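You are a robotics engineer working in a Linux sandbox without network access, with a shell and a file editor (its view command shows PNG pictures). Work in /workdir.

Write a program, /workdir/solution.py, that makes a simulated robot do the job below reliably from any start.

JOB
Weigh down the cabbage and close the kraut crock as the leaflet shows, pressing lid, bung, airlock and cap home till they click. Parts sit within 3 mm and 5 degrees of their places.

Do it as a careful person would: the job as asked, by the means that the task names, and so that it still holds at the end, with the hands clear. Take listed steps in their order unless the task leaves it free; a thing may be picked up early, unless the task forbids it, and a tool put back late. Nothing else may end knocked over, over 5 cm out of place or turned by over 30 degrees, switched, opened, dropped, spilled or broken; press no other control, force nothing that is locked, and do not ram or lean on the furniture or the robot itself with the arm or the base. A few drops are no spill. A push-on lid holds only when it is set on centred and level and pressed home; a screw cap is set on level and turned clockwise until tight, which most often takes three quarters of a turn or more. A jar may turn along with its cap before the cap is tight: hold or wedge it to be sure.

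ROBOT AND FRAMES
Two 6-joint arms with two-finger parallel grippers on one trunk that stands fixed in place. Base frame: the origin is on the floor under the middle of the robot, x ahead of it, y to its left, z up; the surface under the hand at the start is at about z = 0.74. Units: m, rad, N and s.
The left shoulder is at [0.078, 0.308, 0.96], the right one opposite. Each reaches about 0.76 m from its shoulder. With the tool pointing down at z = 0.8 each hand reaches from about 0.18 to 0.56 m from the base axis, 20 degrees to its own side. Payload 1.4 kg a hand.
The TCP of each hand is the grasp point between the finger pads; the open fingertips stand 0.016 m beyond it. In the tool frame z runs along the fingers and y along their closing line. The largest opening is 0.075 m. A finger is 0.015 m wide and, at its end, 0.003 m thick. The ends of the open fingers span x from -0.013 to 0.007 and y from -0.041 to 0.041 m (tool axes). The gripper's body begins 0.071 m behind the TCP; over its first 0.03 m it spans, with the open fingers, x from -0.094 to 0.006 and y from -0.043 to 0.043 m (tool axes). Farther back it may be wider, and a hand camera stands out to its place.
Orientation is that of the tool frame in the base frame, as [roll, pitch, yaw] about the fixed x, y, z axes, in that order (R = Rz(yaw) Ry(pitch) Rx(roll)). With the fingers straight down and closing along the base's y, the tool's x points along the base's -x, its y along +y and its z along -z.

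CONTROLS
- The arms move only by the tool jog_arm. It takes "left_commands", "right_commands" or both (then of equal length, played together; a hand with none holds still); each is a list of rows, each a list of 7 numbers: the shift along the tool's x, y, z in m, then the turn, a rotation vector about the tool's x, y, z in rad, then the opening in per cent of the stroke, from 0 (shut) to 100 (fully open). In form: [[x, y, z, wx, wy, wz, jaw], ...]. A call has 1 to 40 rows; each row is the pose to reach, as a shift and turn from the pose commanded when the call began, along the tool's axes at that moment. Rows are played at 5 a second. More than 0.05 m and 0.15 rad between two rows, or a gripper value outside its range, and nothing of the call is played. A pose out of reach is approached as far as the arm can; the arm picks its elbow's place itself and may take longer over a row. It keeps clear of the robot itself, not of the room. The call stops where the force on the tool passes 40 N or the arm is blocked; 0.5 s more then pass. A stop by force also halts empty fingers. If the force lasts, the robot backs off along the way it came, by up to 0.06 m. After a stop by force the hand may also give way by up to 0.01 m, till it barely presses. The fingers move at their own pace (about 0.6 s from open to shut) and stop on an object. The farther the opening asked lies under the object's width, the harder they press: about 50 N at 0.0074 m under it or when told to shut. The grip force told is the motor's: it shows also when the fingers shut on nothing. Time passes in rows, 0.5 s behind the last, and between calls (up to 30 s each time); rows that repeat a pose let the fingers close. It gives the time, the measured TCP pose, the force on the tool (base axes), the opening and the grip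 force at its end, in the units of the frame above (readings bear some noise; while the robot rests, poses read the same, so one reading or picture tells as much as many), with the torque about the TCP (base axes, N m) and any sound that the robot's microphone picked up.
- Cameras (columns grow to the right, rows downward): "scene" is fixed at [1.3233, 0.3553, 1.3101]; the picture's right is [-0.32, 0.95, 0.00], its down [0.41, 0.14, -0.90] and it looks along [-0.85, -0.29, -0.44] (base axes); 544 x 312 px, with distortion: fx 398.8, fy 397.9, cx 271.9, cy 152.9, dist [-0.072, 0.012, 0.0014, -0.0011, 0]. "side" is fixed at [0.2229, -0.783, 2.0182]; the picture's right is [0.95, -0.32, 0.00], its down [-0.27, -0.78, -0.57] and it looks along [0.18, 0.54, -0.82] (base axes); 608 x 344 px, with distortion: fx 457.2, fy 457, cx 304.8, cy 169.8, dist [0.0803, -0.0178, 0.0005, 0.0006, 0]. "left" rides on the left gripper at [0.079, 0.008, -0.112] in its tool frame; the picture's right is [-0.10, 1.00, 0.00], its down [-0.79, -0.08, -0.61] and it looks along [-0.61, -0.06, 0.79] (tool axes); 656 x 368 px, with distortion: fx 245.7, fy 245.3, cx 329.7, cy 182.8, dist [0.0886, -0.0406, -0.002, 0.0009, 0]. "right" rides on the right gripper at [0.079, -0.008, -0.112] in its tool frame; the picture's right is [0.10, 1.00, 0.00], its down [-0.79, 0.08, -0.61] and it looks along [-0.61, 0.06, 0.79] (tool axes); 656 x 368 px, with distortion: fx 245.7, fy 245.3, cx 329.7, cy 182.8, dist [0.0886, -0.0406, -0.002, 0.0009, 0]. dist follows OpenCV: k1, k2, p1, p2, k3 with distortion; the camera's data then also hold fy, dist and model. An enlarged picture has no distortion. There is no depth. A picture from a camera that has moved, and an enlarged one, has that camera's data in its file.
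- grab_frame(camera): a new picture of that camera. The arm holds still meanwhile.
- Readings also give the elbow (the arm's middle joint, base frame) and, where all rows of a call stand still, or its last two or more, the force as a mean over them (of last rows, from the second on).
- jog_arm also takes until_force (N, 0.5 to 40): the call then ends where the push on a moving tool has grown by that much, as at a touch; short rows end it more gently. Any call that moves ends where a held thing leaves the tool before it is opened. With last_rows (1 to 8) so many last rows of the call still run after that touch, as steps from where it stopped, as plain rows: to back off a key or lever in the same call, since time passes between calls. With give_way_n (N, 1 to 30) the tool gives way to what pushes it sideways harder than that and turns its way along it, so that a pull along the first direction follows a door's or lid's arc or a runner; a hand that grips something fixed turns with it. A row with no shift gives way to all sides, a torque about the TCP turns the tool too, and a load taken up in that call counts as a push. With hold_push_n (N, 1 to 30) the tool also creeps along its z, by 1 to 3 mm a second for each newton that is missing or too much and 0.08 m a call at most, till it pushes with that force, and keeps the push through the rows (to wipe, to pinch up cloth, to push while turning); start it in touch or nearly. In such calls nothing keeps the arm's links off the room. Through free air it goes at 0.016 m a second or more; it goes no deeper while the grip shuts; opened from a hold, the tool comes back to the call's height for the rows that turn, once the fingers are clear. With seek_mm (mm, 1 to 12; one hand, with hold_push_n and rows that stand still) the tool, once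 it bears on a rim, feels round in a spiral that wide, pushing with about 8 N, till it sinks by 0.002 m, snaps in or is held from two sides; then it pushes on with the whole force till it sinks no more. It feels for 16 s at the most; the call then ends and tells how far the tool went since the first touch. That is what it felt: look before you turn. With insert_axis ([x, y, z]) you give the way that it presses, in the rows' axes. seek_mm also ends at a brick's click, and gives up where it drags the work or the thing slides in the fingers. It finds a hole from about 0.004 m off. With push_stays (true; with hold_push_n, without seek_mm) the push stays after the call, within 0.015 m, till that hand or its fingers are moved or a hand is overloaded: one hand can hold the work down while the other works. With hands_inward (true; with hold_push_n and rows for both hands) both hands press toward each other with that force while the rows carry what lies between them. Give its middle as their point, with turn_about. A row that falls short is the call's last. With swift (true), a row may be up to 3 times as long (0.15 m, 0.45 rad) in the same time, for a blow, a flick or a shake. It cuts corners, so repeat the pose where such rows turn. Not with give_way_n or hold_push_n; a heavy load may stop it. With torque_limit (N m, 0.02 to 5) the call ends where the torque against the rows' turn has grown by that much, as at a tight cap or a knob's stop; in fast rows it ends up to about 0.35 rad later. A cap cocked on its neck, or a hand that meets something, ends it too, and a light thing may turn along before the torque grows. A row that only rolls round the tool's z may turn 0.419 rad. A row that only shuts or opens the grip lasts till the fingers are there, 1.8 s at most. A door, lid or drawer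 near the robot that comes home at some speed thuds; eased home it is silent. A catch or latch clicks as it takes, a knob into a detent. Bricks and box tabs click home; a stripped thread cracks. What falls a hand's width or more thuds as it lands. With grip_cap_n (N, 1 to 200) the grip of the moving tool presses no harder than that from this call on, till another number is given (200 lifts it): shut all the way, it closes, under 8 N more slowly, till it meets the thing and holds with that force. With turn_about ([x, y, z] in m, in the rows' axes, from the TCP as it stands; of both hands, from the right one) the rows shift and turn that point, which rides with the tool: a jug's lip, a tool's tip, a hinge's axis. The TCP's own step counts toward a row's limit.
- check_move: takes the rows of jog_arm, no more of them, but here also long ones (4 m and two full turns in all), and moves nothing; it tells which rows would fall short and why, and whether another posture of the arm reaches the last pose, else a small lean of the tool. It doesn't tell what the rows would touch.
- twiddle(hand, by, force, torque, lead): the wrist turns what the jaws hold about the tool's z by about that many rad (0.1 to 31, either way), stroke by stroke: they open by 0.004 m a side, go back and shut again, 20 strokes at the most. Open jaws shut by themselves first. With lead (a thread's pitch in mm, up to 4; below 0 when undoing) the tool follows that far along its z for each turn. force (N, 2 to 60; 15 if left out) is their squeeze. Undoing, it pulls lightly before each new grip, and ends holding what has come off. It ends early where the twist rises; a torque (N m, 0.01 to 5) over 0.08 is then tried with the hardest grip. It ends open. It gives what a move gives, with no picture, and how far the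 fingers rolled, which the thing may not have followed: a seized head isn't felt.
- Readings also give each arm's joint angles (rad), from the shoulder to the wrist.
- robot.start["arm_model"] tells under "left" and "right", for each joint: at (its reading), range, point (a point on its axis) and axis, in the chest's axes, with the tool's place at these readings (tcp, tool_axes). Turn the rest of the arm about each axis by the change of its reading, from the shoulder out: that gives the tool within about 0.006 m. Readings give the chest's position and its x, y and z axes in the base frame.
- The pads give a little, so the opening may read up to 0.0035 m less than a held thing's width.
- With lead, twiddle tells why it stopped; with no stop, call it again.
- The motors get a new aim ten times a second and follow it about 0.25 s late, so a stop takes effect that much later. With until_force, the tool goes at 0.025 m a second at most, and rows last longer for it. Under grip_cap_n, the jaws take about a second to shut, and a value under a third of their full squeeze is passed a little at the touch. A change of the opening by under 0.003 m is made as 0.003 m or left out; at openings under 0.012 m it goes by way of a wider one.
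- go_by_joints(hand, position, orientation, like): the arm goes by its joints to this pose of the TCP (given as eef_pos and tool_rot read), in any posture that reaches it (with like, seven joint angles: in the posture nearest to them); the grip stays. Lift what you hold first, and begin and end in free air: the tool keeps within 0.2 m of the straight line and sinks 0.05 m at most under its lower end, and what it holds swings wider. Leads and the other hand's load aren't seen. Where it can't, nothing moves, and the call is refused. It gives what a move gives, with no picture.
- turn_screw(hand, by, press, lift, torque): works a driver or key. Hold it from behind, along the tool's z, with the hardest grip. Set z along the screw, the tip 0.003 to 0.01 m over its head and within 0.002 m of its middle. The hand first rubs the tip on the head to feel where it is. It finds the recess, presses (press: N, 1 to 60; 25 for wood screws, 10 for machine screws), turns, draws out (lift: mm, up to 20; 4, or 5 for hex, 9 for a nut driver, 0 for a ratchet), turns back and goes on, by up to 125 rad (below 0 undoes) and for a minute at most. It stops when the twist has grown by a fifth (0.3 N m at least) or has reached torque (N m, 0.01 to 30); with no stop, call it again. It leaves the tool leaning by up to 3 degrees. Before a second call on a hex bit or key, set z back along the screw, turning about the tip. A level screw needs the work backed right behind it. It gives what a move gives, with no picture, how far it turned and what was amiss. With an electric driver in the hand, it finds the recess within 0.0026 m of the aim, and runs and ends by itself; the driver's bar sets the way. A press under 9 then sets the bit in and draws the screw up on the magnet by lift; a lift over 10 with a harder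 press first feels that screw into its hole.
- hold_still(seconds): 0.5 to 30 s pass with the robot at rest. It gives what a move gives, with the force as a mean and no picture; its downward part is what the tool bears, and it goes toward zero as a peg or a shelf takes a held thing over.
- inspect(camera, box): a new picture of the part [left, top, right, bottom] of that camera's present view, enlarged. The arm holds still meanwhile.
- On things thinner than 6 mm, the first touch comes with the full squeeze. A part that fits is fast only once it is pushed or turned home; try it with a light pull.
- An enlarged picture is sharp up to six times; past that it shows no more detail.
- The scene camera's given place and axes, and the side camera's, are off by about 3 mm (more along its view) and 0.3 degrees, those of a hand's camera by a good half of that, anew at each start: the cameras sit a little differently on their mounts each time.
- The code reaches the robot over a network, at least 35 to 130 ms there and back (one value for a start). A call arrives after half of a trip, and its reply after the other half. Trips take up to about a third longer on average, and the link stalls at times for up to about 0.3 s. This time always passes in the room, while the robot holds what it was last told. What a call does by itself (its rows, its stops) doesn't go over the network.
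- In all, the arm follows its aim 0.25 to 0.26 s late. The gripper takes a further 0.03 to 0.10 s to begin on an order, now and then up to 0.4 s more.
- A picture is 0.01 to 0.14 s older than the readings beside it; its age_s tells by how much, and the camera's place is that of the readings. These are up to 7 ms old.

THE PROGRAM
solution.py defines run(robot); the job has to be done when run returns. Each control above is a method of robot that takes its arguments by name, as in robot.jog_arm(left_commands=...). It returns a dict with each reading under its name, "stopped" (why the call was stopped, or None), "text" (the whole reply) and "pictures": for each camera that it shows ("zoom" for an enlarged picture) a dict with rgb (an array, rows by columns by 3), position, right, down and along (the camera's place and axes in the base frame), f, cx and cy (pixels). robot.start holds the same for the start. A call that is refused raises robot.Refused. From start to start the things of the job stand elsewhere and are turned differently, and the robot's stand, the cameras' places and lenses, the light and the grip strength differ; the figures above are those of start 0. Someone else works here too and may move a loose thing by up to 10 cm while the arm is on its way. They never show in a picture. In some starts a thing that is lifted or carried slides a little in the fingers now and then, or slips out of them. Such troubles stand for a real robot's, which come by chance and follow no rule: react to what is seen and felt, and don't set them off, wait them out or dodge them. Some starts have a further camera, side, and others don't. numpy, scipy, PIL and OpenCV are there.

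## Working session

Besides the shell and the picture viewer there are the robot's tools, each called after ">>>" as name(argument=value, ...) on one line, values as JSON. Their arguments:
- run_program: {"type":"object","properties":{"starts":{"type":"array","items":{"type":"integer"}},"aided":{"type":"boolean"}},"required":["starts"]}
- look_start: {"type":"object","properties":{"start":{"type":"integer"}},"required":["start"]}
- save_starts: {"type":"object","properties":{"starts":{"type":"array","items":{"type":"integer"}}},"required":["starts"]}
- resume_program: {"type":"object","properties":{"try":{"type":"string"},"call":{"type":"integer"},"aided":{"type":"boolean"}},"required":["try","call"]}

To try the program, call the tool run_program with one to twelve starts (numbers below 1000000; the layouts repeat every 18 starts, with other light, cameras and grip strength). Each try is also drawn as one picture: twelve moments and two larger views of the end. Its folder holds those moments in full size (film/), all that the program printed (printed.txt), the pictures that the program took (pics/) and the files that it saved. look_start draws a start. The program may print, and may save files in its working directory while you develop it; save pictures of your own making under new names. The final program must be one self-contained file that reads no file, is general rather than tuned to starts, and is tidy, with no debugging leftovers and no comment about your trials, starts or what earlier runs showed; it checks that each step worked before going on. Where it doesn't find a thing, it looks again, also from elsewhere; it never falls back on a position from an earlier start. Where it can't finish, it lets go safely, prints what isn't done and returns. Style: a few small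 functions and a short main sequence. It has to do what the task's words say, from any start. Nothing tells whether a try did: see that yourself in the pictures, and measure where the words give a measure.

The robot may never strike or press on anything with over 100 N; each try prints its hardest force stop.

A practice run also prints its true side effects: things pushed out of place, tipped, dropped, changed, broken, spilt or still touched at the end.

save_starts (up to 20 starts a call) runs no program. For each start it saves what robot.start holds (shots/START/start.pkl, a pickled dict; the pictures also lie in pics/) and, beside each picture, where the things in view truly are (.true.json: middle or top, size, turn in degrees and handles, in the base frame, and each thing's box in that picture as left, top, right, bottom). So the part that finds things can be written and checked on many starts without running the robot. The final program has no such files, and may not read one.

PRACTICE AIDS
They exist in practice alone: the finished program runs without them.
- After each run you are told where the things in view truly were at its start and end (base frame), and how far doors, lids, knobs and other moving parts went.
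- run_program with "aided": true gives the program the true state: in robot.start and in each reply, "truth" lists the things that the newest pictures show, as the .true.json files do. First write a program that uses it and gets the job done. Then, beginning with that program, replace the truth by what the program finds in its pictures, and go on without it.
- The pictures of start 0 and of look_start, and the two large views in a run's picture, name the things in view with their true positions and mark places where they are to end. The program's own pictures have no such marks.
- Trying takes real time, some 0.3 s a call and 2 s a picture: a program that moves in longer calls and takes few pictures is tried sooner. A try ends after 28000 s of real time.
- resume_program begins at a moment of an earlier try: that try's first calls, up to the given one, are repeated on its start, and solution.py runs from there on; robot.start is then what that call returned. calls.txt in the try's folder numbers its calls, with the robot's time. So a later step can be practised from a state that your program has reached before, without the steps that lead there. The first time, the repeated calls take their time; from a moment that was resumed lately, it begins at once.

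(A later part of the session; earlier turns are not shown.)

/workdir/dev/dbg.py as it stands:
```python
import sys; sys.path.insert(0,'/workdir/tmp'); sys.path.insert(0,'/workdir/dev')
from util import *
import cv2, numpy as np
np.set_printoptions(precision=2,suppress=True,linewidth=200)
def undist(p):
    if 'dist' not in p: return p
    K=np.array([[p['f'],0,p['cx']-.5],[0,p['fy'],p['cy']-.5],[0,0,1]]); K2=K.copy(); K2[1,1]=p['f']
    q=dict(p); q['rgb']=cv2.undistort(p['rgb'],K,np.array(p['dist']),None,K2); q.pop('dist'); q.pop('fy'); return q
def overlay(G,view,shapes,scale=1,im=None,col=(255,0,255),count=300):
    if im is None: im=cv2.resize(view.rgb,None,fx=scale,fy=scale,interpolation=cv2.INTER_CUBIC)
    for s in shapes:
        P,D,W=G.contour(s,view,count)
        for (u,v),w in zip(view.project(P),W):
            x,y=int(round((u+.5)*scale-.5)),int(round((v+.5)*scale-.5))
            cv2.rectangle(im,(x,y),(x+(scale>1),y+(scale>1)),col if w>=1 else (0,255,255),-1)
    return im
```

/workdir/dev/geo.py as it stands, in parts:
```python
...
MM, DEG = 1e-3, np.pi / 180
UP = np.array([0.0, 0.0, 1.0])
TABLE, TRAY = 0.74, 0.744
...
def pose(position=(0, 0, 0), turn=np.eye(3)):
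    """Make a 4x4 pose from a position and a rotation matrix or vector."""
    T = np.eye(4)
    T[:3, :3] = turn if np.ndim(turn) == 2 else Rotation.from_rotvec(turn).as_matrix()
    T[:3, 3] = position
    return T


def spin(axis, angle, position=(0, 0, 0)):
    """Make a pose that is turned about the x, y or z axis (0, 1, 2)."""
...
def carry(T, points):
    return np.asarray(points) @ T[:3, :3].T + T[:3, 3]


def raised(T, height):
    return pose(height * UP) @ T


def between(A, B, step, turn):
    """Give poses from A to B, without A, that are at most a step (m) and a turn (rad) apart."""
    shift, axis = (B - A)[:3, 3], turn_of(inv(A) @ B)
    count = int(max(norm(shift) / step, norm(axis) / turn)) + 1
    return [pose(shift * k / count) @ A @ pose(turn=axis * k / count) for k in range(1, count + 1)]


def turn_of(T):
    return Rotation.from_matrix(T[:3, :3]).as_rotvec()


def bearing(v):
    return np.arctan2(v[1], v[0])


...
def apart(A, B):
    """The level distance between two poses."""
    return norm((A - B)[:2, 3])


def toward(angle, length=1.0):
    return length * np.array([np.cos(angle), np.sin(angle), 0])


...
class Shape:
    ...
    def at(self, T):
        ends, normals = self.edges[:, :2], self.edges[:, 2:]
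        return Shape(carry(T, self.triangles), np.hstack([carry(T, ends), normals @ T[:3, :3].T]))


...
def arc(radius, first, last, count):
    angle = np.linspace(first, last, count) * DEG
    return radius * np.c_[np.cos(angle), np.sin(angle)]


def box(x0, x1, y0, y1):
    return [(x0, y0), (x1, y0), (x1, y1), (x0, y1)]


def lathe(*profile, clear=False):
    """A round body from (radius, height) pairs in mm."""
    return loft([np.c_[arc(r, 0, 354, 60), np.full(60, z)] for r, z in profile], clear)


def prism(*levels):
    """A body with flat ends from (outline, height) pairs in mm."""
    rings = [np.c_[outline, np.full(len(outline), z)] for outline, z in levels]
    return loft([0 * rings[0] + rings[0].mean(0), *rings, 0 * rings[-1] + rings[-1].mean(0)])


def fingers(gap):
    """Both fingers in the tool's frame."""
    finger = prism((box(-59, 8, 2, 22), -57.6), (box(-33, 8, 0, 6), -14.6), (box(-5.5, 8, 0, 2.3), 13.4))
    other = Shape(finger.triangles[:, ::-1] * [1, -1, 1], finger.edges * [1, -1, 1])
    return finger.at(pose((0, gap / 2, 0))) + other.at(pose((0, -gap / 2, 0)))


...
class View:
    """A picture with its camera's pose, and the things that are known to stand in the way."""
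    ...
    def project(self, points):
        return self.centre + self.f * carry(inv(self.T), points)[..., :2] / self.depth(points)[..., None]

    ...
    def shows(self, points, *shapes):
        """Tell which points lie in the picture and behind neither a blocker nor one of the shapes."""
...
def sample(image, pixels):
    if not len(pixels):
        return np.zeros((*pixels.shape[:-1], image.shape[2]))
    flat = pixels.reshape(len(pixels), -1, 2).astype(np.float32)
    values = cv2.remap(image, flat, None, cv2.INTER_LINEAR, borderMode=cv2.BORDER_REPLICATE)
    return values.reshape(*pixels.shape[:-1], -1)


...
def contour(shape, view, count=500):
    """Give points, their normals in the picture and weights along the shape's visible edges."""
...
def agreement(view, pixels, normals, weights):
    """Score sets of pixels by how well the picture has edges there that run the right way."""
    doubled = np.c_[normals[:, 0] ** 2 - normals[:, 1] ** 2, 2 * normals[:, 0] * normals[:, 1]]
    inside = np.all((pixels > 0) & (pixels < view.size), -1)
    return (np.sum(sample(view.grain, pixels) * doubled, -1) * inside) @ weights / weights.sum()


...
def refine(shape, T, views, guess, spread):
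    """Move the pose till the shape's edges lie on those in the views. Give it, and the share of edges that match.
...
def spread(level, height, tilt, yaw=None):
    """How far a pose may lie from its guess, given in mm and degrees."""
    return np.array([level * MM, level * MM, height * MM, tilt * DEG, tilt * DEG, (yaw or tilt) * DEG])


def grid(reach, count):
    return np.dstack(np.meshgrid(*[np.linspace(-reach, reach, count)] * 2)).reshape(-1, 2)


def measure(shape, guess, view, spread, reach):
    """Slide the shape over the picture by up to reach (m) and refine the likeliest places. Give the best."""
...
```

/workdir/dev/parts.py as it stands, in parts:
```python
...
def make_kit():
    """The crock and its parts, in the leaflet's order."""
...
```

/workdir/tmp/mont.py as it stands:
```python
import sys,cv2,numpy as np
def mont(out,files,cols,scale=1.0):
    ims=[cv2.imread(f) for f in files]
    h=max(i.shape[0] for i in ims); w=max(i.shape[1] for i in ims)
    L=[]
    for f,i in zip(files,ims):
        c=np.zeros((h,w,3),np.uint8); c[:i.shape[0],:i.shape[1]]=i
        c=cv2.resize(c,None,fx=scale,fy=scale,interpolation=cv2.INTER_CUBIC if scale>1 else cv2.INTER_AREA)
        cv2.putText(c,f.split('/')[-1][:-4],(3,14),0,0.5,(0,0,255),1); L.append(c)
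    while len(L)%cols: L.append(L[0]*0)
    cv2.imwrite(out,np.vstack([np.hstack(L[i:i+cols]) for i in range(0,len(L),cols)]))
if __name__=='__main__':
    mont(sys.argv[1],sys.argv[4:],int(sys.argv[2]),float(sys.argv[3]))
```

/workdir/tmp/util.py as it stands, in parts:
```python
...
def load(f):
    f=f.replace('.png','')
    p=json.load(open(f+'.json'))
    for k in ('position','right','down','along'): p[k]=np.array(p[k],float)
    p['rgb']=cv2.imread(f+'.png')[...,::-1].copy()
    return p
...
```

View /workdir/tmp/m.png

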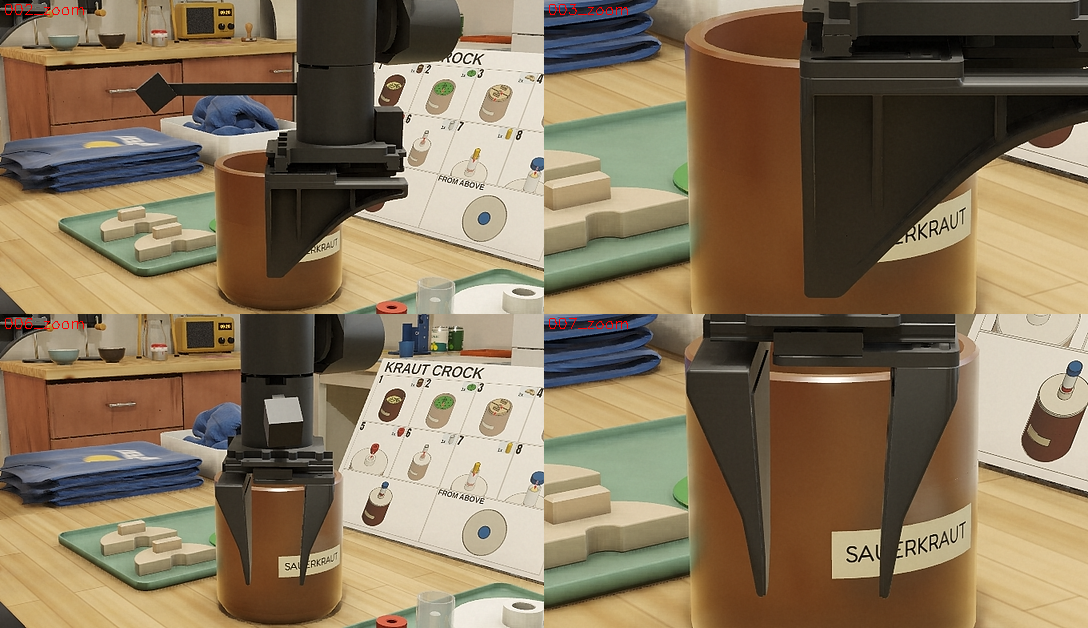

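```bash
cd /workdir; cat > dev/find.py <<'E'
from parts import *


# ---------------------------------------------------------------- finding

def off_colour(part, T, view):
    """How far the colour that the view has at this pose lies from the part's."""
    corners = part.shape.at(T).triangles
    area = np.sum(np.cross(corners[:, 1] - corners[:, 0], corners[:, 2] - corners[:, 0]) * (view.T[:3, 3] - corners[:, 0]), 1)
    chosen = np.searchsorted(np.cumsum(area.clip(0)), np.linspace(0.01, 0.99, 60) * area.clip(0).sum())
    points = corners[chosen].mean(1)
    points = points[view.shows(points, part.shape.at(T))]
    return norm(np.median(sample(view.tint, view.project(points)), 0) - part.tint) if len(points) else 1.0


def likely_places(shape, view, middle, reach):
    """Slide a round shape over the level through the middle. Give the places where it matches best."""
    tile = 0.06
    offsets = np.pad(grid(tile / 2, 25), [(0, 0), (0, 1)])
    found = []
    for centre in middle + np.pad(grid(reach, round(2 * reach / tile) + 1), [(0, 0), (0, 1)]):
        if view.shows(centre[None] + 0.02 * UP)[0]:
            points, normals, weights = contour(shape.at(pose(centre)), view, 120)
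            if len(points) >= 15:
                score = agreement(view, view.project(points + offsets[:, None]), normals, weights)
                found.append((score.max(), centre + offsets[score.argmax()]))
    return [place for _, place in sorted(found, key=lambda entry: -entry[0])[:8]]


def best_yaw(shape, place, view):
    turned = [spin(2, yaw, place) for yaw in np.arange(0, 360, 8) * DEG]
    outlines = [contour(shape.at(T), view, 120) for T in turned]
    scores = [agreement(view, view.project(points), *rest) if len(points) else 0 for points, *rest in outlines]
    return turned[np.argmax(scores)]


def search(part, view, middle, reach):
    """Look for the part standing within reach (m) of the middle. Give its likeliest poses with their qualities."""
    is_stone = part.name == 'stone'
    fits = []
    for place in likely_places(lathe((0, 0), (61, 0), (61, 18), (0, 18)) if is_stone else part.shape, view, middle, reach):
        guess = best_yaw(part.shape, place, view) if is_stone else pose(place)
        T, quality = refine(part.shape, guess, [view], guess, spread(10, 3, 1, 10))
        fits.append((T, quality, off_colour(part, T, view)))
    return sorted(fits, key=lambda fit: -fit[1])
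E
cat > dev/truth.py <<'E'
import json,glob,pickle,numpy as np
from geo import *
NAMES={'kraut crock':'crock','brine plate':'plate','stone weight':'stone','airlock bell':'bell','crock lid':'lid','bung':'bung','airlock cup':'cup','dust cap':'cap'}
def poses(things):
    out={}
    for t in things:
        k=NAMES.get(t['name'])
        if not k: continue
        T=pose([*t['centre'][:2],t['foot_top_z'][0]],[0,0,t['yaw']*DEG])
        if k=='stone':
            T=T@pose([0,-0.0315,0])
            if 'stone' in out and abs(out['stone']-T).max()>0.01: k='stone2'
        out[k]=T
    return out
def layout(s):
    return poses([t for f in sorted(glob.glob(f'/workdir/shots/{s%18}/pics/*.true.json')) for t in json.load(open(f))['things']])
def start(s): return pickle.load(open(f'/workdir/shots/{s}/start.pkl','rb'))
E
cat > tmp/u1.py <<'E'
import sys; sys.path.insert(0,'/workdir/dev')
from dbg import *
from find import *
from truth import *
import time
kit=make_kit()
for s in range(18):
    S=start(s); P=layout(s); line=f'{s:2d} '
    for c in ('scene','side'):
        v=View(undist(S['pictures'][c])); t=time.time()
        F=search(kit[0],v,np.array([0.45,0,TABLE]),0.54)
        good=[f for f in F if apart(f[0],P['crock'])<0.02]; bad=[f for f in F if apart(f[0],P['crock'])>0.05]
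        line+=f"| {c} {time.time()-t:.1f}s "+(f"err {((good[0][0]-P['crock'])[:3,3]*1e3).round()} q {good[0][1]:.2f} c {good[0][2]:.2f}" if good else 'MISS')+' bad '+' '.join(f'{b[1]:.2f}/{b[2]:.2f}' for b in bad[:2])
    print(line)
E
python3 tmp/u1.py
```

```text
 0 | scene 2.3s err [-6. -4. -3.] q 0.59 c 0.05 bad 0.32/0.26 0.31/0.55| side 2.8s err [-3. -2. -0.] q 0.62 c 0.04 bad 0.50/0.46 0.50/0.46
 1 | scene 2.1s err [ 9. 12. -6.] q 0.77 c 0.03 bad 0.53/0.34 0.53/0.32| side 2.9s MISS bad 0.55/0.53 0.55/0.52
 2 | scene 2.4s err [-7.  7. -2.] q 0.69 c 0.07 bad 0.43/0.48 0.41/0.48| side 2.6s err [ 0.  1. -0.] q 0.64 c 0.06 bad 0.35/0.02 0.34/0.48
 3 | scene 2.3s err [ 7.  8. -2.] q 0.75 c 0.04 bad 0.49/0.42 0.46/0.33| side 2.6s err [ 3.  0. -0.] q 0.67 c 0.09 bad 0.47/0.51 0.47/0.51
 4 | scene 2.3s err [-13.   9.  -3.] q 0.69 c 0.10 bad 0.48/0.37 0.47/0.37| side 2.7s err [ 2. -3. -0.] q 0.75 c 0.02 bad 0.51/0.51 0.51/0.52
 5 | scene 2.5s err [ 4.  7. -0.] q 0.74 c 0.07 bad 0.50/0.08 0.47/0.38| side 2.9s err [-5. -3.  0.] q 0.70 c 0.08 bad 0.53/0.40 0.52/0.39
 6 | scene 2.5s err [-4. -6. -3.] q 0.68 c 0.05 bad 0.46/0.45 0.43/0.45| side 2.6s err [ 2.  1. -1.] q 0.61 c 0.15 bad 0.46/0.49 0.46/0.49
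 7 | scene 2.4s err [ 1.  1. -1.] q 0.76 c 0.04 bad 0.46/0.42 0.45/0.42| side 2.7s err [-1. -1. -0.] q 0.69 c 0.02 bad 0.45/0.42 0.38/0.21
 8 | scene 2.2s err [ -1. -10.  -3.] q 0.67 c 0.10 bad 0.43/0.23 0.34/0.10| side 2.6s err [-6. -4. -0.] q 0.64 c 0.11 bad 0.43/0.41 0.41/0.42
 9 | scene 2.4s err [-2. -1. -2.] q 0.66 c 0.05 bad 0.39/0.44 0.38/0.44| side 2.7s MISS bad 0.59/0.36 0.59/0.37
10 | scene 2.5s err [ 7. -1. -1.] q 0.79 c 0.08 bad 0.39/0.47 0.39/0.47| side 2.6s err [ 1.  4. -1.] q 0.72 c 0.01 bad 0.44/0.53 0.41/0.49
11 | scene 2.5s err [-5. -0. -2.] q 0.71 c 0.04 bad 0.46/0.33 0.46/0.33| side 2.6s err [ 3. -0. -0.] q 0.67 c 0.08 bad 0.52/0.47 0.52/0.47
12 | scene 2.6s err [-12.   4.  -2.] q 0.73 c 0.02 bad 0.63/0.01 0.61/0.02| side 2.6s err [-5.  4. -1.] q 0.64 c 0.09 bad 0.51/0.46 0.51/0.47
13 | scene 2.6s err [-6.  1. -5.] q 0.75 c 0.07 bad 0.46/0.27 0.45/0.33| side 2.7s err [-6. -1.  1.] q 0.50 c 0.12 bad 0.53/0.46 0.52/0.46
14 | scene 2.5s err [-2. 13. -0.] q 0.65 c 0.09 bad 0.45/0.10 0.40/0.06| side 2.6s err [-0. -3. -0.] q 0.69 c 0.10 bad 0.50/0.43 0.50/0.43
15 | scene 2.5s err [-11. -15.   3.] q 0.70 c 0.04 bad 0.36/0.14 0.35/0.50| side 2.5s err [-0. -3. -1.] q 0.57 c 0.06 bad 0.48/0.48 0.48/0.49
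16 | scene 2.3s err [ 1.  0. -1.] q 0.75 c 0.10 bad 0.53/0.25 0.53/0.25| side 2.4s err [ 2.  3. -2.] q 0.73 c 0.09 bad 0.45/0.42 0.45/0.42
17 | scene 2.5s err [ 6. -1. -1.] q 0.72 c 0.04 bad 0.53/0.17 0.51/0.17| side 2.3s err [ 2.  3. -0.] q 0.60 c 0.09 bad 0.49/0.36 0.48/0.36
```

```bash
cd /workdir; cat > dev/kin.py <<'E'
from geo import *


# ---------------------------------------------------------------- the arm's geometry

UPPER_ARM, FOREARM, ELBOW_BEND, WRIST = 0.264, 0.25225, 0.2402, 0.074
TOOL = np.array([0.044, 0.0, 0.1663])
LOW, HIGH = np.array([[-2.5, -1.53, 0.035, -1.535, -1.535, -2.05], [2.5, 2.05, 3.05, 1.535, 1.535, 2.05]])
BODY = (prism((box(-94, 8, -45, 45), -95), (box(-94, 8, -45, 45), -55))
        + prism((box(-95, -10, -35, 35), -250), (box(-95, -10, -35, 35), -95))
        + prism((box(0, 112, -22, 22), -125), (box(0, 92, -22, 22), -100)))


def forward(base, q):
    """The tool's pose for the joint angles: swing, shoulder, elbow, wrist pitch, wrist yaw, roll."""
    elbow = spin(2, q[0], base) @ spin(1, q[1], (0.02, 0, 0)) @ spin(1, q[2] - ELBOW_BEND, (0, 0, UPPER_ARM))
    wrist = elbow @ spin(1, q[3] + ELBOW_BEND, (0, 0, FOREARM)) @ spin(0, q[4], (0, 0, WRIST))
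    return wrist @ spin(2, q[5]) @ pose(TOOL)


def inverse(base, T):
    """The joint angles for a pose of the tool, and their smallest margin (rad, below 0 out of reach)."""
    wrist = carry(T, -TOOL) - base
    swing = bearing(wrist)
    R = (spin(2, -swing) @ T)[:3, :3]
    pitch = np.arctan2(R[0, 2], R[2, 2]) % (2 * np.pi)
    out, up = norm(wrist[:2]) - 0.02 - WRIST * np.sin(pitch), wrist[2] - WRIST * np.cos(pitch)
    cosine = (out ** 2 + up ** 2 - UPPER_ARM ** 2 - FOREARM ** 2) / (2 * UPPER_ARM * FOREARM)
    bend = np.arccos(np.clip(cosine, -1, 1))
    shoulder = np.arctan2(out, up) - np.arctan2(FOREARM * np.sin(bend), UPPER_ARM + FOREARM * np.cos(bend))
    q = np.array([swing, shoulder, bend + ELBOW_BEND, pitch - shoulder - bend - ELBOW_BEND,
                  -np.arcsin(R[1, 2]), np.arctan2(R[1, 0], R[1, 1])])
    return q, min(*(q - LOW), *(HIGH - q), 1 - cosine if cosine > 1 else bend / 2)


def aimed(heading, tilt, position=(0, 0, 0)):
    """The tool with its closing line level, pointing down and by the tilt toward the heading."""
    return spin(2, heading, position) @ spin(1, np.pi - tilt)


def hand_points(gap):
    start, end = (fingers(gap) + BODY).edges[:, :2].transpose(1, 0, 2)
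    return np.linspace(start, end, 10).reshape(-1, 3)
E
cat > dev/arm.py <<'E'
from kin import *
from find import *


# ---------------------------------------------------------------- an arm with its camera

class Trouble(Exception):
    """A step didn't work."""


def enlarge(robot, camera, T, points):
    """Take a picture of that part of a camera's view which holds the points. T is the camera's pose."""
    whole = robot.start['pictures'][camera]
    size = np.array(whole['rgb'].shape[1::-1])
    local = carry(inv(T), points)
    pixels = np.clip(whole['f'] * local[:, :2] / local[:, 2:].clip(0.01) + (whole['cx'], whole['cy']), 0, size)
    half = np.clip(max((np.ptp(pixels, axis=0) + 16) / size), 1 / 6, 1) * size / 2
    middle = np.clip((pixels.min(0) + pixels.max(0)) / 2, half, size - half)
    frame = [int(x) for x in (*(middle - half), *(middle + half))]
    return robot.inspect(camera=camera, box=frame)['pictures']['zoom']


class Arm:
    """Moves and looks in true poses. The readings differ from them by errors that the arm learns."""

    def __init__(self, robot, side, kit):
        self.robot, self.side, self.kit = robot, side, kit
        self.base = np.add(robot.start['chest position'], [*robot.start['arm_model'][side]['point'][0][:2], 0])
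        self.errors = np.zeros(9)                  # of the six joints and of the base's place
        self.jaw, self.load, self.grip = 100, None, None
        self.note(robot.start)
        self.told_mount = self.mount = inv(self.reading) @ View(robot.start['pictures'][side]).T

    def note(self, reply):
        turn = Rotation.from_euler('xyz', reply[self.side + '_tool_rot']).as_matrix()
        self.reading, self.gap = pose(reply[self.side + '_eef_pos'], turn), reply[self.side + '_finger_gap']
        return reply

    def corrected(self, reading, errors):
        return forward(self.base + errors[6:], inverse(self.base, reading)[0] + errors[:6])

    @property
    def pose(self):
        return self.corrected(self.reading, self.errors)

    def joints(self, T):
        return inverse(self.base + self.errors[6:], T)[0] - self.errors[:6]

    def margin(self, T):
        q, margin = inverse(self.base + self.errors[6:], T)
        return min(margin, inverse(self.base, forward(self.base, q - self.errors[:6]))[1])

    def within_reach(self, T):
        """The pose, drawn toward the shoulder as far as it takes to reach it."""
        drawn = [pose(toward(bearing(self.base - T[:3, 3]), by)) @ T for by in np.arange(0, 0.2, 0.005)]
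        return next((T for T in drawn if self.margin(T) > 0.06), T)

    def clearance(self, T):
        points = hand_points(self.gap)
        if self.load:
            points = np.vstack([points, carry(inv(self.grip), self.load.shape.edges[::3, 0])])
        return clearance(carry(T, points), [p for p in self.kit if p.pose is not None and p is not self.load])

    def jog(self, shifts, **options):
        rows = [[*S[:3, 3].tolist(), *turn_of(S).tolist(), self.jaw] for S in shifts]
        return self.note(self.robot.jog_arm(**{self.side + '_commands': rows}, **options))

    def follow(self, path, step=0.035, **options):
        """Move through the poses, by at most a step a row. Give the last reply."""
        way = [self.reading]
        for T in path:
            way += between(way[-1], forward(self.base, self.joints(T)), step, 0.13)
        way = way[1:] + way[-1:]
        while way:
            reply = self.jog([inv(self.reading) @ T for T in way[:38]], **options)
            way = [] if reply['stopped'] else way[38:]
        return reply

    def travel(self, goal):
        """Go up, across and down to the goal, high enough to pass over everything."""
        start = self.pose
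        for height in np.arange(min(start[2, 3], goal[2, 3]), 1.2, 0.02):
            up, down = ([self.within_reach(raised(T, max(height - T[2, 3], 0) * k / 3)) for k in (1, 2, 3)]
                        for T in (start, goal))
            first, last = self.joints(up[-1]), self.joints(down[-1])
            across = [self.corrected(forward(self.base, q), self.errors)
                      for q in np.linspace(first, last, int(abs(last - first).max() / 0.1) + 2)]
            if min(map(self.clearance, across)) > 0.025:
                break
        path = [T for T, U in zip(up + across + down[::-1], [start] + up + across + down[::-1]) if norm(T - U) > MM]
        stopped = self.follow(path + [goal])['stopped']
        if stopped:
            raise Trouble(f'the {self.side} arm was stopped: {stopped}')

    def face(self, point, heading, dip, distance):
        """Bring the camera to look at the point past the fingers, as near to the given way as can be reached."""
        def cost(option):
            return abs(option[0]) + abs(option[1]) + 0.7 * abs(option[2]) + 250 * option[3]
        options = product(range(-75, 76, 15), (0, -10, -20, 10), (0, -15, 15, -30, 30), (0, 0.04, 0.08, 0.14, 0.22))
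        for turn, steeper, aside, farther in sorted(options, key=cost):
            down = dip + steeper * DEG
            eye = point - (distance + farther) * (toward(heading + turn * DEG, np.cos(down)) - np.sin(down) * UP)
            T = aimed(heading + (turn + aside) * DEG, 73 * DEG - down, eye) @ pose(-self.mount[:3, 3])
            if T[2, 3] > TABLE + 0.11 and self.margin(T) > 0.15 and self.clearance(T) > 0.055:
                return self.travel(T)
        raise Trouble(f'the {self.side} arm found no place to look from')

    def look(self, points):
        """Take a picture of the points with the hand's camera."""
        view = View(enlarge(self.robot, self.side, self.pose @ self.mount, points))
        self.reading = view.T @ inv(self.told_mount)
        view.T, view.blockers = self.pose @ self.mount, [fingers(self.gap).at(self.pose)]
        return view

    def bearing_to(self, point):
        return bearing(point - self.base)
E
cat > dev/calib.py <<'E'
from arm import *


# ---------------------------------------------------------------- getting to know the room

def around(T, radius, low, high):
    """Points on an upright cylinder (mm) round a pose."""
    ring = arc(radius, 0, 315, 8)
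    return carry(T, np.vstack([np.c_[ring, np.full(8, z)] for z in (low, high)]) * MM)


def rating(fit):
    return fit[1] - max(fit[2] - 0.2, 0)


def find_crock(robot, crock):
    for camera in ('scene', 'side'):
        if camera in robot.start['pictures']:
            T = View(robot.start['pictures'][camera]).T
            table = np.pad(grid(0.54, 5), [(0, 0), (0, 1)]) + (0.45, 0, TABLE)
            view = View(enlarge(robot, camera, T, np.vstack([table, table + UP])))
            fits = [fit for fit in search(crock, view, table.mean(0), 0.54) if rating(fit) > 0.5]
            if fits:
                crock.pose = pose([*max(fits, key=rating)[0][:2, 3], TABLE])
                return view
    raise Trouble('the crock was not found')


def find_fingers(arm):
    """Learn where the camera sits, from where it sees the open fingers."""
    view = arm.look(carry(arm.pose, fingers(arm.gap).edges[:, 0].clip((-0.03, -1, -0.02), 1)))
    view.T, view.blockers = arm.mount, []
    T, quality = measure(fingers(arm.gap), pose(), view, spread(3, 3, 0.1), 0.006)
    log('fingers', arm.side, T[:3, 3] / MM, quality)
    if quality > 0.25:
        arm.mount = inv(T) @ arm.mount


def learn_errors(arm, sightings, crock):
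    """Fit the arm's errors to pairs of a reading and the crock's pose as seen from the tool."""
    def misfit(errors):
        seen = [inv(crock.pose) @ arm.corrected(reading, errors) @ T for reading, T in sightings]
        gaps = [np.r_[(carry(T, 0.14 * UP) - 0.14 * UP) / MM, T[:2, 2] / (0.3 * DEG)] for T in seen]
        return np.r_[np.ravel(gaps), errors / np.repeat([0.02, 0.1, 0.03], 3)]
    fit = least_squares(misfit, arm.errors, loss='soft_l1', x_scale=0.01)
    arm.errors = fit.x
    log('errors', fit.x[:6] / DEG, fit.x[6:] / MM, fit.fun[-14:-9])
    return abs(fit.fun[:-9]).max()


def calibrate(arm, crock):
    """Look at the crock from several sides and learn the arm's errors. Give the views."""
    middle, outward = carry(crock.pose, 0.11 * UP), np.sign(arm.base[1])
    sightings, views = [], []
    for turn, dip, distance in ((0, 45, 0.35), (0, 25, 0.3), (-30, 30, 0.3), (-60, 30, 0.3), (-35, 60, 0.3),
                                (10, 60, 0.3), (35, 35, 0.3)):
        arm.face(middle, arm.bearing_to(middle) + outward * turn * DEG, dip * DEG, distance)
        doubt = 60 if not sightings else 30 if len(sightings) < 3 else 15
        view = arm.look(around(crock.pose, 76 + doubt, -doubt, 160 + doubt))
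        rolls = [view.T @ spin(2, roll * DEG) @ inv(view.T) for roll in ((0,) if sightings else (0, -5, 5))]
        fits = [measure(crock.shape, roll @ crock.pose, view, spread(doubt, doubt, doubt / 10), doubt * MM) for roll in rolls]
        T, quality = max(fits, key=lambda fit: fit[1])
        log('crock', arm.side, (T - crock.pose)[:3, 3] / MM, T[:2, 2] / DEG, quality)
        show(view, crock.shape.at(T))
        if quality > 0.45:
            sightings.append((arm.reading, inv(arm.pose) @ T))
            misfit = learn_errors(arm, sightings, crock)
            view.T = arm.pose @ arm.mount
            views.append(view)
    if len(sightings) < 4 or misfit > 5:
        raise Trouble(f'the {arm.side} arm did not see the crock well')
    return views
E
cat > dev/devlog.py <<'E'
import sys, builtins, time, pickle
sys.path.insert(0,'/workdir/tmp')
import numpy as np, cv2
np.set_printoptions(precision=1,suppress=True,linewidth=220)
N=[0]; CALL=[0]; SHOW=[True]
def log(*a):
    print(f'[{CALL[0]}]',*[f'{x:.2f}' if isinstance(x,(float,np.floating)) else x for x in a],flush=True)
def show(view,*shapes):
    if not SHOW[0]: return
    import geo, dbg
    N[0]+=1
    im=dbg.overlay(geo,view,shapes)
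    cv2.imwrite(f'v{getattr(view,"call",CALL[0]):03d}_{N[0]:03d}.jpg',im[...,::-1],[cv2.IMWRITE_JPEG_QUALITY,88])
builtins.log, builtins.show = log, show
class Counted:
    def __init__(self,robot,first=0): self.r=robot; self.start=robot.start; self.Refused=robot.Refused; CALL[0]=first
    def __getattr__(self,k):
        f=getattr(self.r,k)
        def g(**kw):
            CALL[0]+=1
            o=f(**kw)
            if isinstance(o,dict) and 'truth' in o and o['truth']: builtins.TRUTH=o['truth']
            return o
        return g
E
cat > solution.py <<'E'
import sys; sys.path.insert(0,'/workdir/dev')
from devlog import *
from calib import *
import pickle
def run(robot):
    robot=Counted(robot)
    kit=make_kit(); crock=kit[0]
    arms=[Arm(robot,s,kit) for s in('left','right')]
    v0=find_crock(robot,crock); log('crock',crock.pose[:3,3]/MM)
    out=dict(crock=crock.pose,views=[],survey=[],scene=v0)
    for arm in arms:
        home=arm.pose
        find_fingers(arm)
        try: out['views']+=calibrate(arm,crock)
        except Trouble as e: log(e)
        c=crock.pose[:3,3]
        p=c+toward(bearing(c)+np.sign(arm.base[1])*np.pi/2,0.28)+(TRAY-TABLE)*UP
        for turn,dip in((0,55),(25,40)):
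            arm.face(p,arm.bearing_to(p)+np.sign(arm.base[1])*turn*DEG,dip*DEG,0.34)
            v=arm.look(around(pose(p),230,0,80)); out['survey'].append((p,v))
        arm.travel(home)
    for v in [v0]+out['views']+[v for p,v in out['survey']]: v.smooth=v.tint=v.grain=None
    pickle.dump(out,open('out.pkl','wb'))
E
```

```text
(no output)
```

>>> run_program(starts=[0,7])

```text
start 0: the program ran to its end; ended at 69 s after 41 calls; force stops 0; side effects: none; picture: runs/009_start0/film.png
truly, at the start (base frame, m): kraut crock middle [0.554, 0.012, 0.82], turned -135.0 degrees; brine plate middle [0.625, 0.265, 0.762], turned -90.0 degrees; stone weight middle [0.47, 0.351, 0.761], turned 0.0 degrees; stone weight middle [0.47, 0.241, 0.761], turned 0.0 degrees; airlock bell middle [0.491, -0.308, 0.767], turned -176.0 degrees; crock lid middle [0.598, -0.253, 0.762], turned -86.0 degrees; bung middle [0.464, -0.197, 0.758], turned -86.0 degrees; airlock cup middle [0.459, -0.267, 0.783], turned -86.0 degrees; dust cap middle [0.521, -0.388, 0.752], turned -86.0 degrees; crock weights tray middle [0.555, 0.305, 0.747], turned -90.0 degrees
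truly, at the end (base frame, m): kraut crock middle [0.554, 0.012, 0.82], turned -135.0 degrees; brine plate middle [0.625, 0.265, 0.762], turned -90.0 degrees; stone weight middle [0.47, 0.351, 0.761], turned 0.0 degrees; stone weight middle [0.47, 0.241, 0.761], turned 0.0 degrees; airlock bell middle [0.491, -0.308, 0.767], turned -176.0 degrees; crock lid middle [0.598, -0.253, 0.762], turned -86.0 degrees; bung middle [0.464, -0.197, 0.758], turned -86.0 degrees; airlock cup middle [0.459, -0.267, 0.783], turned -86.0 degrees; dust cap middle [0.521, -0.388, 0.752], turned -86.0 degrees; crock weights tray middle [0.555, 0.305, 0.747], turned -90.0 degrees
[1] crock [549.4   8.9 740. ]
[2] fingers left [-0.4  0.4  3.2] 0.44
[4] crock left [-0.1  5.4 -4.7] [ 1.3 -0.1] 0.73
[4] errors [-0.09 -0.09 -0.05 -1.02 -0.21  0.8 ] [-9.68 -1.58 -0.34] [0.01 0.   0.   0.03 0.  ]
[6] crock left [ 1.34  0.7  -0.46] [-0.12 -0.77] 0.72
[6] errors [-0.15  0.13  0.31 -1.73 -1.16 -0.97] [-14.11  -4.71   1.89] [ 0.02 -0.24  0.03  0.39 -0.34]
[8] crock left [-1.01 -1.28 -1.34] [-0.09 -0.17] 0.76
[8] errors [-0.12  0.48  0.07 -1.81 -0.82 -0.71] [-14.09  -2.09   3.1 ] [-0.68 -0.76 -0.32 -0.51  0.06]
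[10] crock left [ 0.09  1.04 -0.63] [-0.21  0.03] 0.78
[10] errors [-0.12  0.27  0.29 -1.77 -0.83 -0.77] [-12.9   -2.96   3.21] [-0.31  0.46 -0.2  -0.4   0.05]
[12] crock left [-0.07 -0.6   0.11] [-0.02  0.13] 0.77
[12] errors [-0.12  0.3   0.28 -1.78 -0.85 -0.76] [-12.96  -2.94   3.44] [-0.09 -0.2   0.06 -0.04  0.37]
[14] crock left [ 0.07 -1.61  0.58] [0.02 0.25] 0.74
[14] errors [-0.12  0.34  0.27 -1.75 -0.81 -0.62] [-12.78  -2.65   3.69] [ 0.12 -0.76  0.41  0.2   0.55]
[16] crock left [-1.82  0.31 -0.21] [ 0.47 -0.01] 0.77
[16] errors [-0.12  0.24  0.31 -1.73 -0.88 -0.72] [-12.69  -3.05   3.13] [-0.53  0.19  0.04  1.3   0.14]
[22] fingers right [ 0.12  0.5  -0.46] 0.50
[24] crock right [12.87 21.   14.8 ] [-1.47 -3.06] 0.81
[24] errors [ 0.03  0.15  0.12  2.61  1.44 -1.03] [ 1.26  3.48 -3.06] [-0.   -0.    0.   -0.01 -0.03]
[26] crock right [ 0.37  2.34 -0.61] [ 0.22 -0.47] 0.85
[26] errors [-0.02  0.4   0.49  2.    0.91 -2.21] [ 1.41 -0.35  0.19] [ 0.04  0.18 -0.   -0.14 -0.12]
[28] crock right [-0.85  0.93 -0.35] [-0.3  -0.08] 0.82
[28] errors [-0.02  0.6   0.3   2.06  0.85 -2.22] [ 1.64 -1.01  0.94] [-1.08  0.4  -0.18 -0.69 -0.32]
[30] crock right [ 0.01 -0.87 -0.4 ] [-0.26 -0.14] 0.79
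[30] errors [-0.02  0.44  0.43  2.16  0.92 -2.09] [2.55 0.06 0.89] [-0.49 -0.64 -0.19 -0.49 -0.25]
[32] crock right [0.28 0.42 0.23] [-0.09 -0.13] 0.82
[32] errors [-0.02  0.48  0.39  2.17  0.95 -2.06] [2.42 0.12 1.08] [ 0.02  0.08  0.15 -0.22 -0.34]
[34] crock right [-0.37  0.61  0.58] [0.06 0.09] 0.81
[34] errors [-0.02  0.44  0.39  2.2   0.92 -2.07] [ 2.65 -0.08  0.63] [-0.16  0.66  0.46  0.21  0.25]
[36] crock right [-0.78 -0.73  0.76] [0.25 0.08] 0.86
[36] errors [-0.02  0.46  0.39  2.14  0.93 -2.03] [ 2.37 -0.12  0.58] [-0.19 -0.34  0.64  0.71  0.1 ]

start 7: the program ran to its end; ended at 61 s after 35 calls; force stops 0; side effects: none; picture: runs/009_start7/film.png
truly, at the start (base frame, m): kraut crock middle [0.336, 0.447, 0.82], turned 0.0 degrees; brine plate middle [0.219, 0.665, 0.762], turned -45.0 degrees; stone weight middle [0.049, 0.616, 0.761], turned 45.0 degrees; stone weight middle [0.127, 0.538, 0.761], turned 45.0 degrees; airlock bell middle [0.559, 0.134, 0.767], turned -45.0 degrees; crock lid middle [0.598, 0.279, 0.762], turned -45.0 degrees; bung middle [0.46, 0.233, 0.758], turned -45.0 degrees; airlock cup middle [0.502, 0.177, 0.783], turned -45.0 degrees; dust cap middle [0.629, 0.127, 0.752], turned -45.0 degrees; airlock parts tray middle [0.573, 0.212, 0.751], turned -45.0 degrees; kraut crock leaflet middle [0.584, 0.616, 0.873], turned -40.0 degrees; crock weights tray middle [0.141, 0.643, 0.747], turned -45.0 degrees
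truly, at the end (base frame, m): kraut crock middle [0.336, 0.447, 0.82], turned 0.0 degrees; brine plate middle [0.219, 0.665, 0.762], turned -45.0 degrees; stone weight middle [0.049, 0.616, 0.761], turned 45.0 degrees; stone weight middle [0.127, 0.538, 0.761], turned 45.0 degrees; airlock bell middle [0.559, 0.134, 0.767], turned -45.0 degrees; crock lid middle [0.598, 0.279, 0.762], turned -45.0 degrees; bung middle [0.46, 0.233, 0.758], turned -45.0 degrees; airlock cup middle [0.502, 0.177, 0.783], turned -45.0 degrees; dust cap middle [0.629, 0.127, 0.752], turned -45.0 degrees; airlock parts tray middle [0.573, 0.212, 0.751], turned -45.0 degrees; kraut crock leaflet middle [0.584, 0.616, 0.873], turned -40.0 degrees; crock weights tray middle [0.141, 0.643, 0.747], turned -45.0 degrees
[1] crock [336.4 447.8 740. ]
[2] fingers left [ 0.2 -1.8  1.8] 0.51
[4] crock left [12.2 -1.1  8.7] [-2.4  1.1] 0.86
[4] errors [-0.06  0.1   0.08  1.49 -1.4   1.66] [ 6.67 -4.58 -2.83] [-0.01  0.01  0.   -0.03  0.02]
[6] crock left [-1.83 -1.76 -2.28] [0.54 0.4 ] 0.84
[6] errors [-0.03  0.37  0.51  0.39 -0.83  2.59] [ 1.16 -3.08 -1.28] [-0.44 -0.41 -0.5   0.93  0.2 ]
[8] crock left [-2.1  10.3   2.98] [-0.47 -1.41] 0.82
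[8] errors [-0.06 -0.44  0.18  1.79 -1.75  0.87] [ 9.61 -5.7  -2.87] [-0.25  0.44  0.19  1.73 -0.63]
[10] crock left [-2.13 -0.24  1.  ] [ 0.65 -0.25] 0.85
[10] errors [-0.05 -0.26  0.04  1.78 -1.59  1.04] [ 8.83 -5.2  -3.73] [-0.28 -0.09  0.46  1.58 -0.76]
[12] crock left [ 0.76 -0.91  0.36] [-0.01 -0.23] 0.83
[12] errors [-0.05 -0.24  0.19  1.66 -1.52  1.13] [ 8.48 -4.55 -3.11] [ 0.47 -1.19  0.19  0.01 -0.54]
[14] crock left [ 1.16 -0.76 -0.3 ] [-0.1  -0.16] 0.85
[14] errors [-0.05 -0.27  0.32  1.62 -1.48  1.27] [ 8.45 -3.96 -2.55] [ 0.55 -0.87 -0.24 -0.18 -0.42]
[16] crock left [ 0.26 -2.4  -1.45] [-0.18  0.39] 0.86
[16] errors [-0.06 -0.28  0.2   1.81 -1.57  1.36] [ 9.1  -3.86 -2.79] [ 0.03 -0.91 -0.94 -0.26  0.93]
[22] fingers right [ 0.18  1.23 -0.96] 0.46
[24] crock right [ 4.38 13.48 18.7 ] [-3.74 -0.26] 0.74
[24] errors [-0.19  0.12  0.1   1.24 -0.81  3.96] [ 7.59 -6.92 -8.41] [-0.01  0.01  0.01 -0.03  0.02]
[26] crock right [-1.86  1.21 -0.91] [-0.11 -0.15] 0.76
[26] errors [-0.41 -0.11  0.07  1.62 -3.18  1.79] [20.66 -9.96 -9.3 ] [-0.41  0.29 -0.51 -0.3  -0.11]
[28] crock right [ 6.24 -0.01  7.01] [-2.05 -1.42] 0.72
[28] errors [-0.12  0.76  0.16  0.66  0.06  5.01] [ 4.57 -7.64 -2.1 ] [-0.59  0.39  0.35 -2.76  0.15]
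[30] crock right [ 2.72 -2.6  -2.52] [-0.56  1.03] 0.76
[30] errors [-0.19  0.26  0.25  1.15 -0.49  4.88] [ 6.81 -6.38 -5.13] [ 0.86 -0.13 -0.97 -1.26  2.97]
[30] the right arm found no place to look from
```

```bash
cd /workdir; ls runs/009_start0; python3 tmp/mont.py tmp/m.png 4 0.55 runs/009_start0/v*.jpg runs/009_start0/pics/0{18,20,38,40}_zoom.png runs/009_start7/pics/0{18,20}_zoom.png
```

```text
calls.txt
film
film.png
out.pkl
pics
printed.txt
solution.py
v004_001.jpg
v006_002.jpg
v008_003.jpg
v010_004.jpg
v012_005.jpg
v014_006.jpg
v016_007.jpg
v024_008.jpg
v026_009.jpg
v028_010.jpg
v030_011.jpg
v032_012.jpg
v034_013.jpg
v036_014.jpg[ WARN:0@0.028] global loadsave.cpp:275 findDecoder imread_('runs/009_start0/pics/018_zoom.png'): can't open/read file: check file path/integrity
[ WARN:0@0.028] global loadsave.cpp:275 findDecoder imread_('runs/009_start0/pics/020_zoom.png'): can't open/read file: check file path/integrity
[ WARN:0@0.028] global loadsave.cpp:275 findDecoder imread_('runs/009_start0/pics/038_zoom.png'): can't open/read file: check file path/integrity
[ WARN:0@0.028] global loadsave.cpp:275 findDecoder imread_('runs/009_start0/pics/040_zoom.png'): can't open/read file: check file path/integrity
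[ WARN:0@0.029] global loadsave.cpp:275 findDecoder imread_('runs/009_start7/pics/018_zoom.png'): can't open/read file: check file path/integrity
Traceback (most recent call last):
  File "/workdir/tmp/mont.py", line 13, in <module>
    mont(sys.argv[1],sys.argv[4:],int(sys.argv[2]),float(sys.argv[3]))
    ~~~~^^^^^^^^^^^^^^^^^^^^^^^^^^^^^^^^^^^^^^^^^^^^^^^^^^^^^^^^^^^^^^
  File "/workdir/tmp/mont.py", line 4, in mont
    h=max(i.shape[0] for i in ims); w=max(i.shape[1] for i in ims)
  File "/workdir/tmp/mont.py", line 4, in <genexpr>
    h=max(i.shape[0] for i in ims); w=max(i.shape[1] for i in ims)
          ^^^^^^^
AttributeError: 'NoneType' object has no attribute 'shape'
```

View /workdir/tmp/m.png

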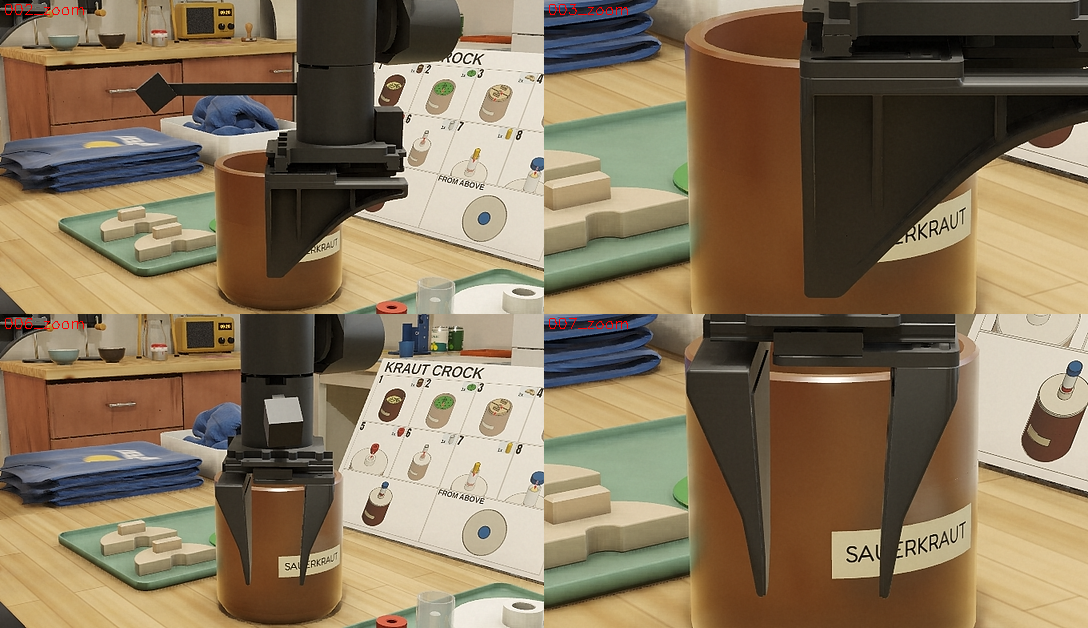

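```bash
cd /workdir; ls runs/009_start0/pics | grep png | tr '\n' ' '; python3 tmp/mont.py tmp/m.png 4 0.55 runs/009_start0/v*.jpg
```

```text
000_left.png 000_right.png 000_scene.png 000_side.png 001_zoom.png 002_zoom.png 005_zoom.png 007_zoom.png 010_zoom.png 012_zoom.png 014_zoom.png 017_zoom.png 019_zoom.png 022_zoom.png 024_zoom.png 027_zoom.png 030_zoom.png 032_zoom.png 035_zoom.png 037_zoom.png 039_zoom.png 042_zoom.png 044_zoom.png 047_zoom.png 049_zoom.png 
```

View /workdir/tmp/m.png

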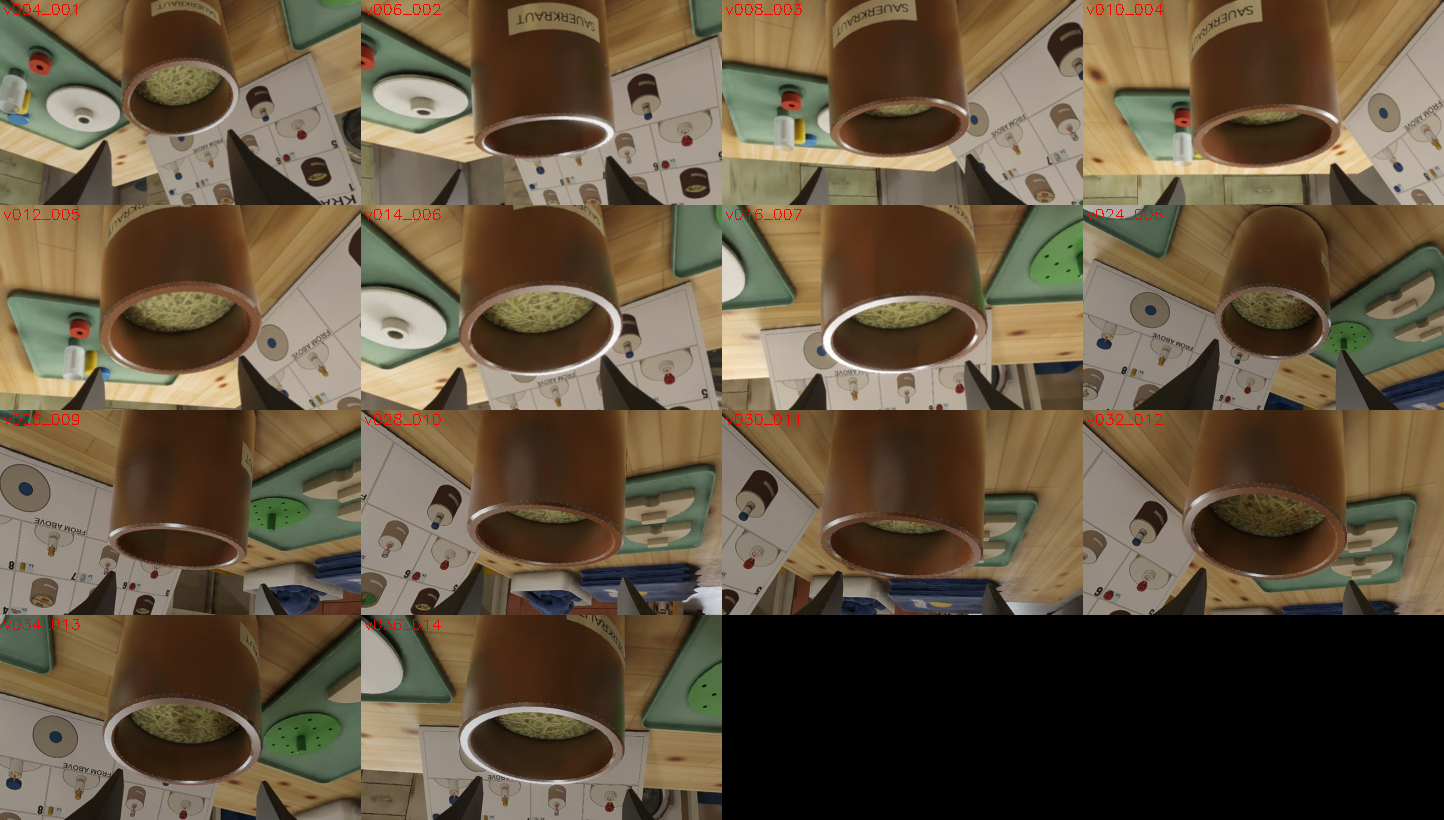

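```bash
cd /workdir; sed -i 's/73 \* DEG - down/69 * DEG - down/' dev/arm.py
python3 - <<'E'
s=open('solution.py').read()
s=s.replace("""            arm.face(p,arm.bearing_to(p)+np.sign(arm.base[1])*turn*DEG,dip*DEG,0.34)
""","""            try: arm.face(p,arm.bearing_to(p)+np.sign(arm.base[1])*turn*DEG,dip*DEG,0.34)
            except Trouble: continue
""").replace("robot=Counted(robot)","robot=Counted(robot); SHOW[0]=False")
open('solution.py','w').write(s)
s=open('dev/calib.py').read()
s=s.replace("""        log('crock', arm.side, (T - crock.pose)[:3, 3] / MM, T[:2, 2] / DEG, quality)
""","""        if quality < 0.65: log('crock', arm.side, (T - crock.pose)[:3, 3] / MM, T[:2, 2] / DEG, quality)
""").replace("    log('errors', fit.x[:6] / DEG, fit.x[6:] / MM, fit.fun[-14:-9])\n","").replace("""    if len(sightings) < 4 or""","""    log('errors', arm.errors[:6] / DEG, arm.errors[6:] / MM, len(sightings), misfit)
    if len(sightings) < 4 or""")
open('dev/calib.py','w').write(s)
E
```

```text
(no output)
```

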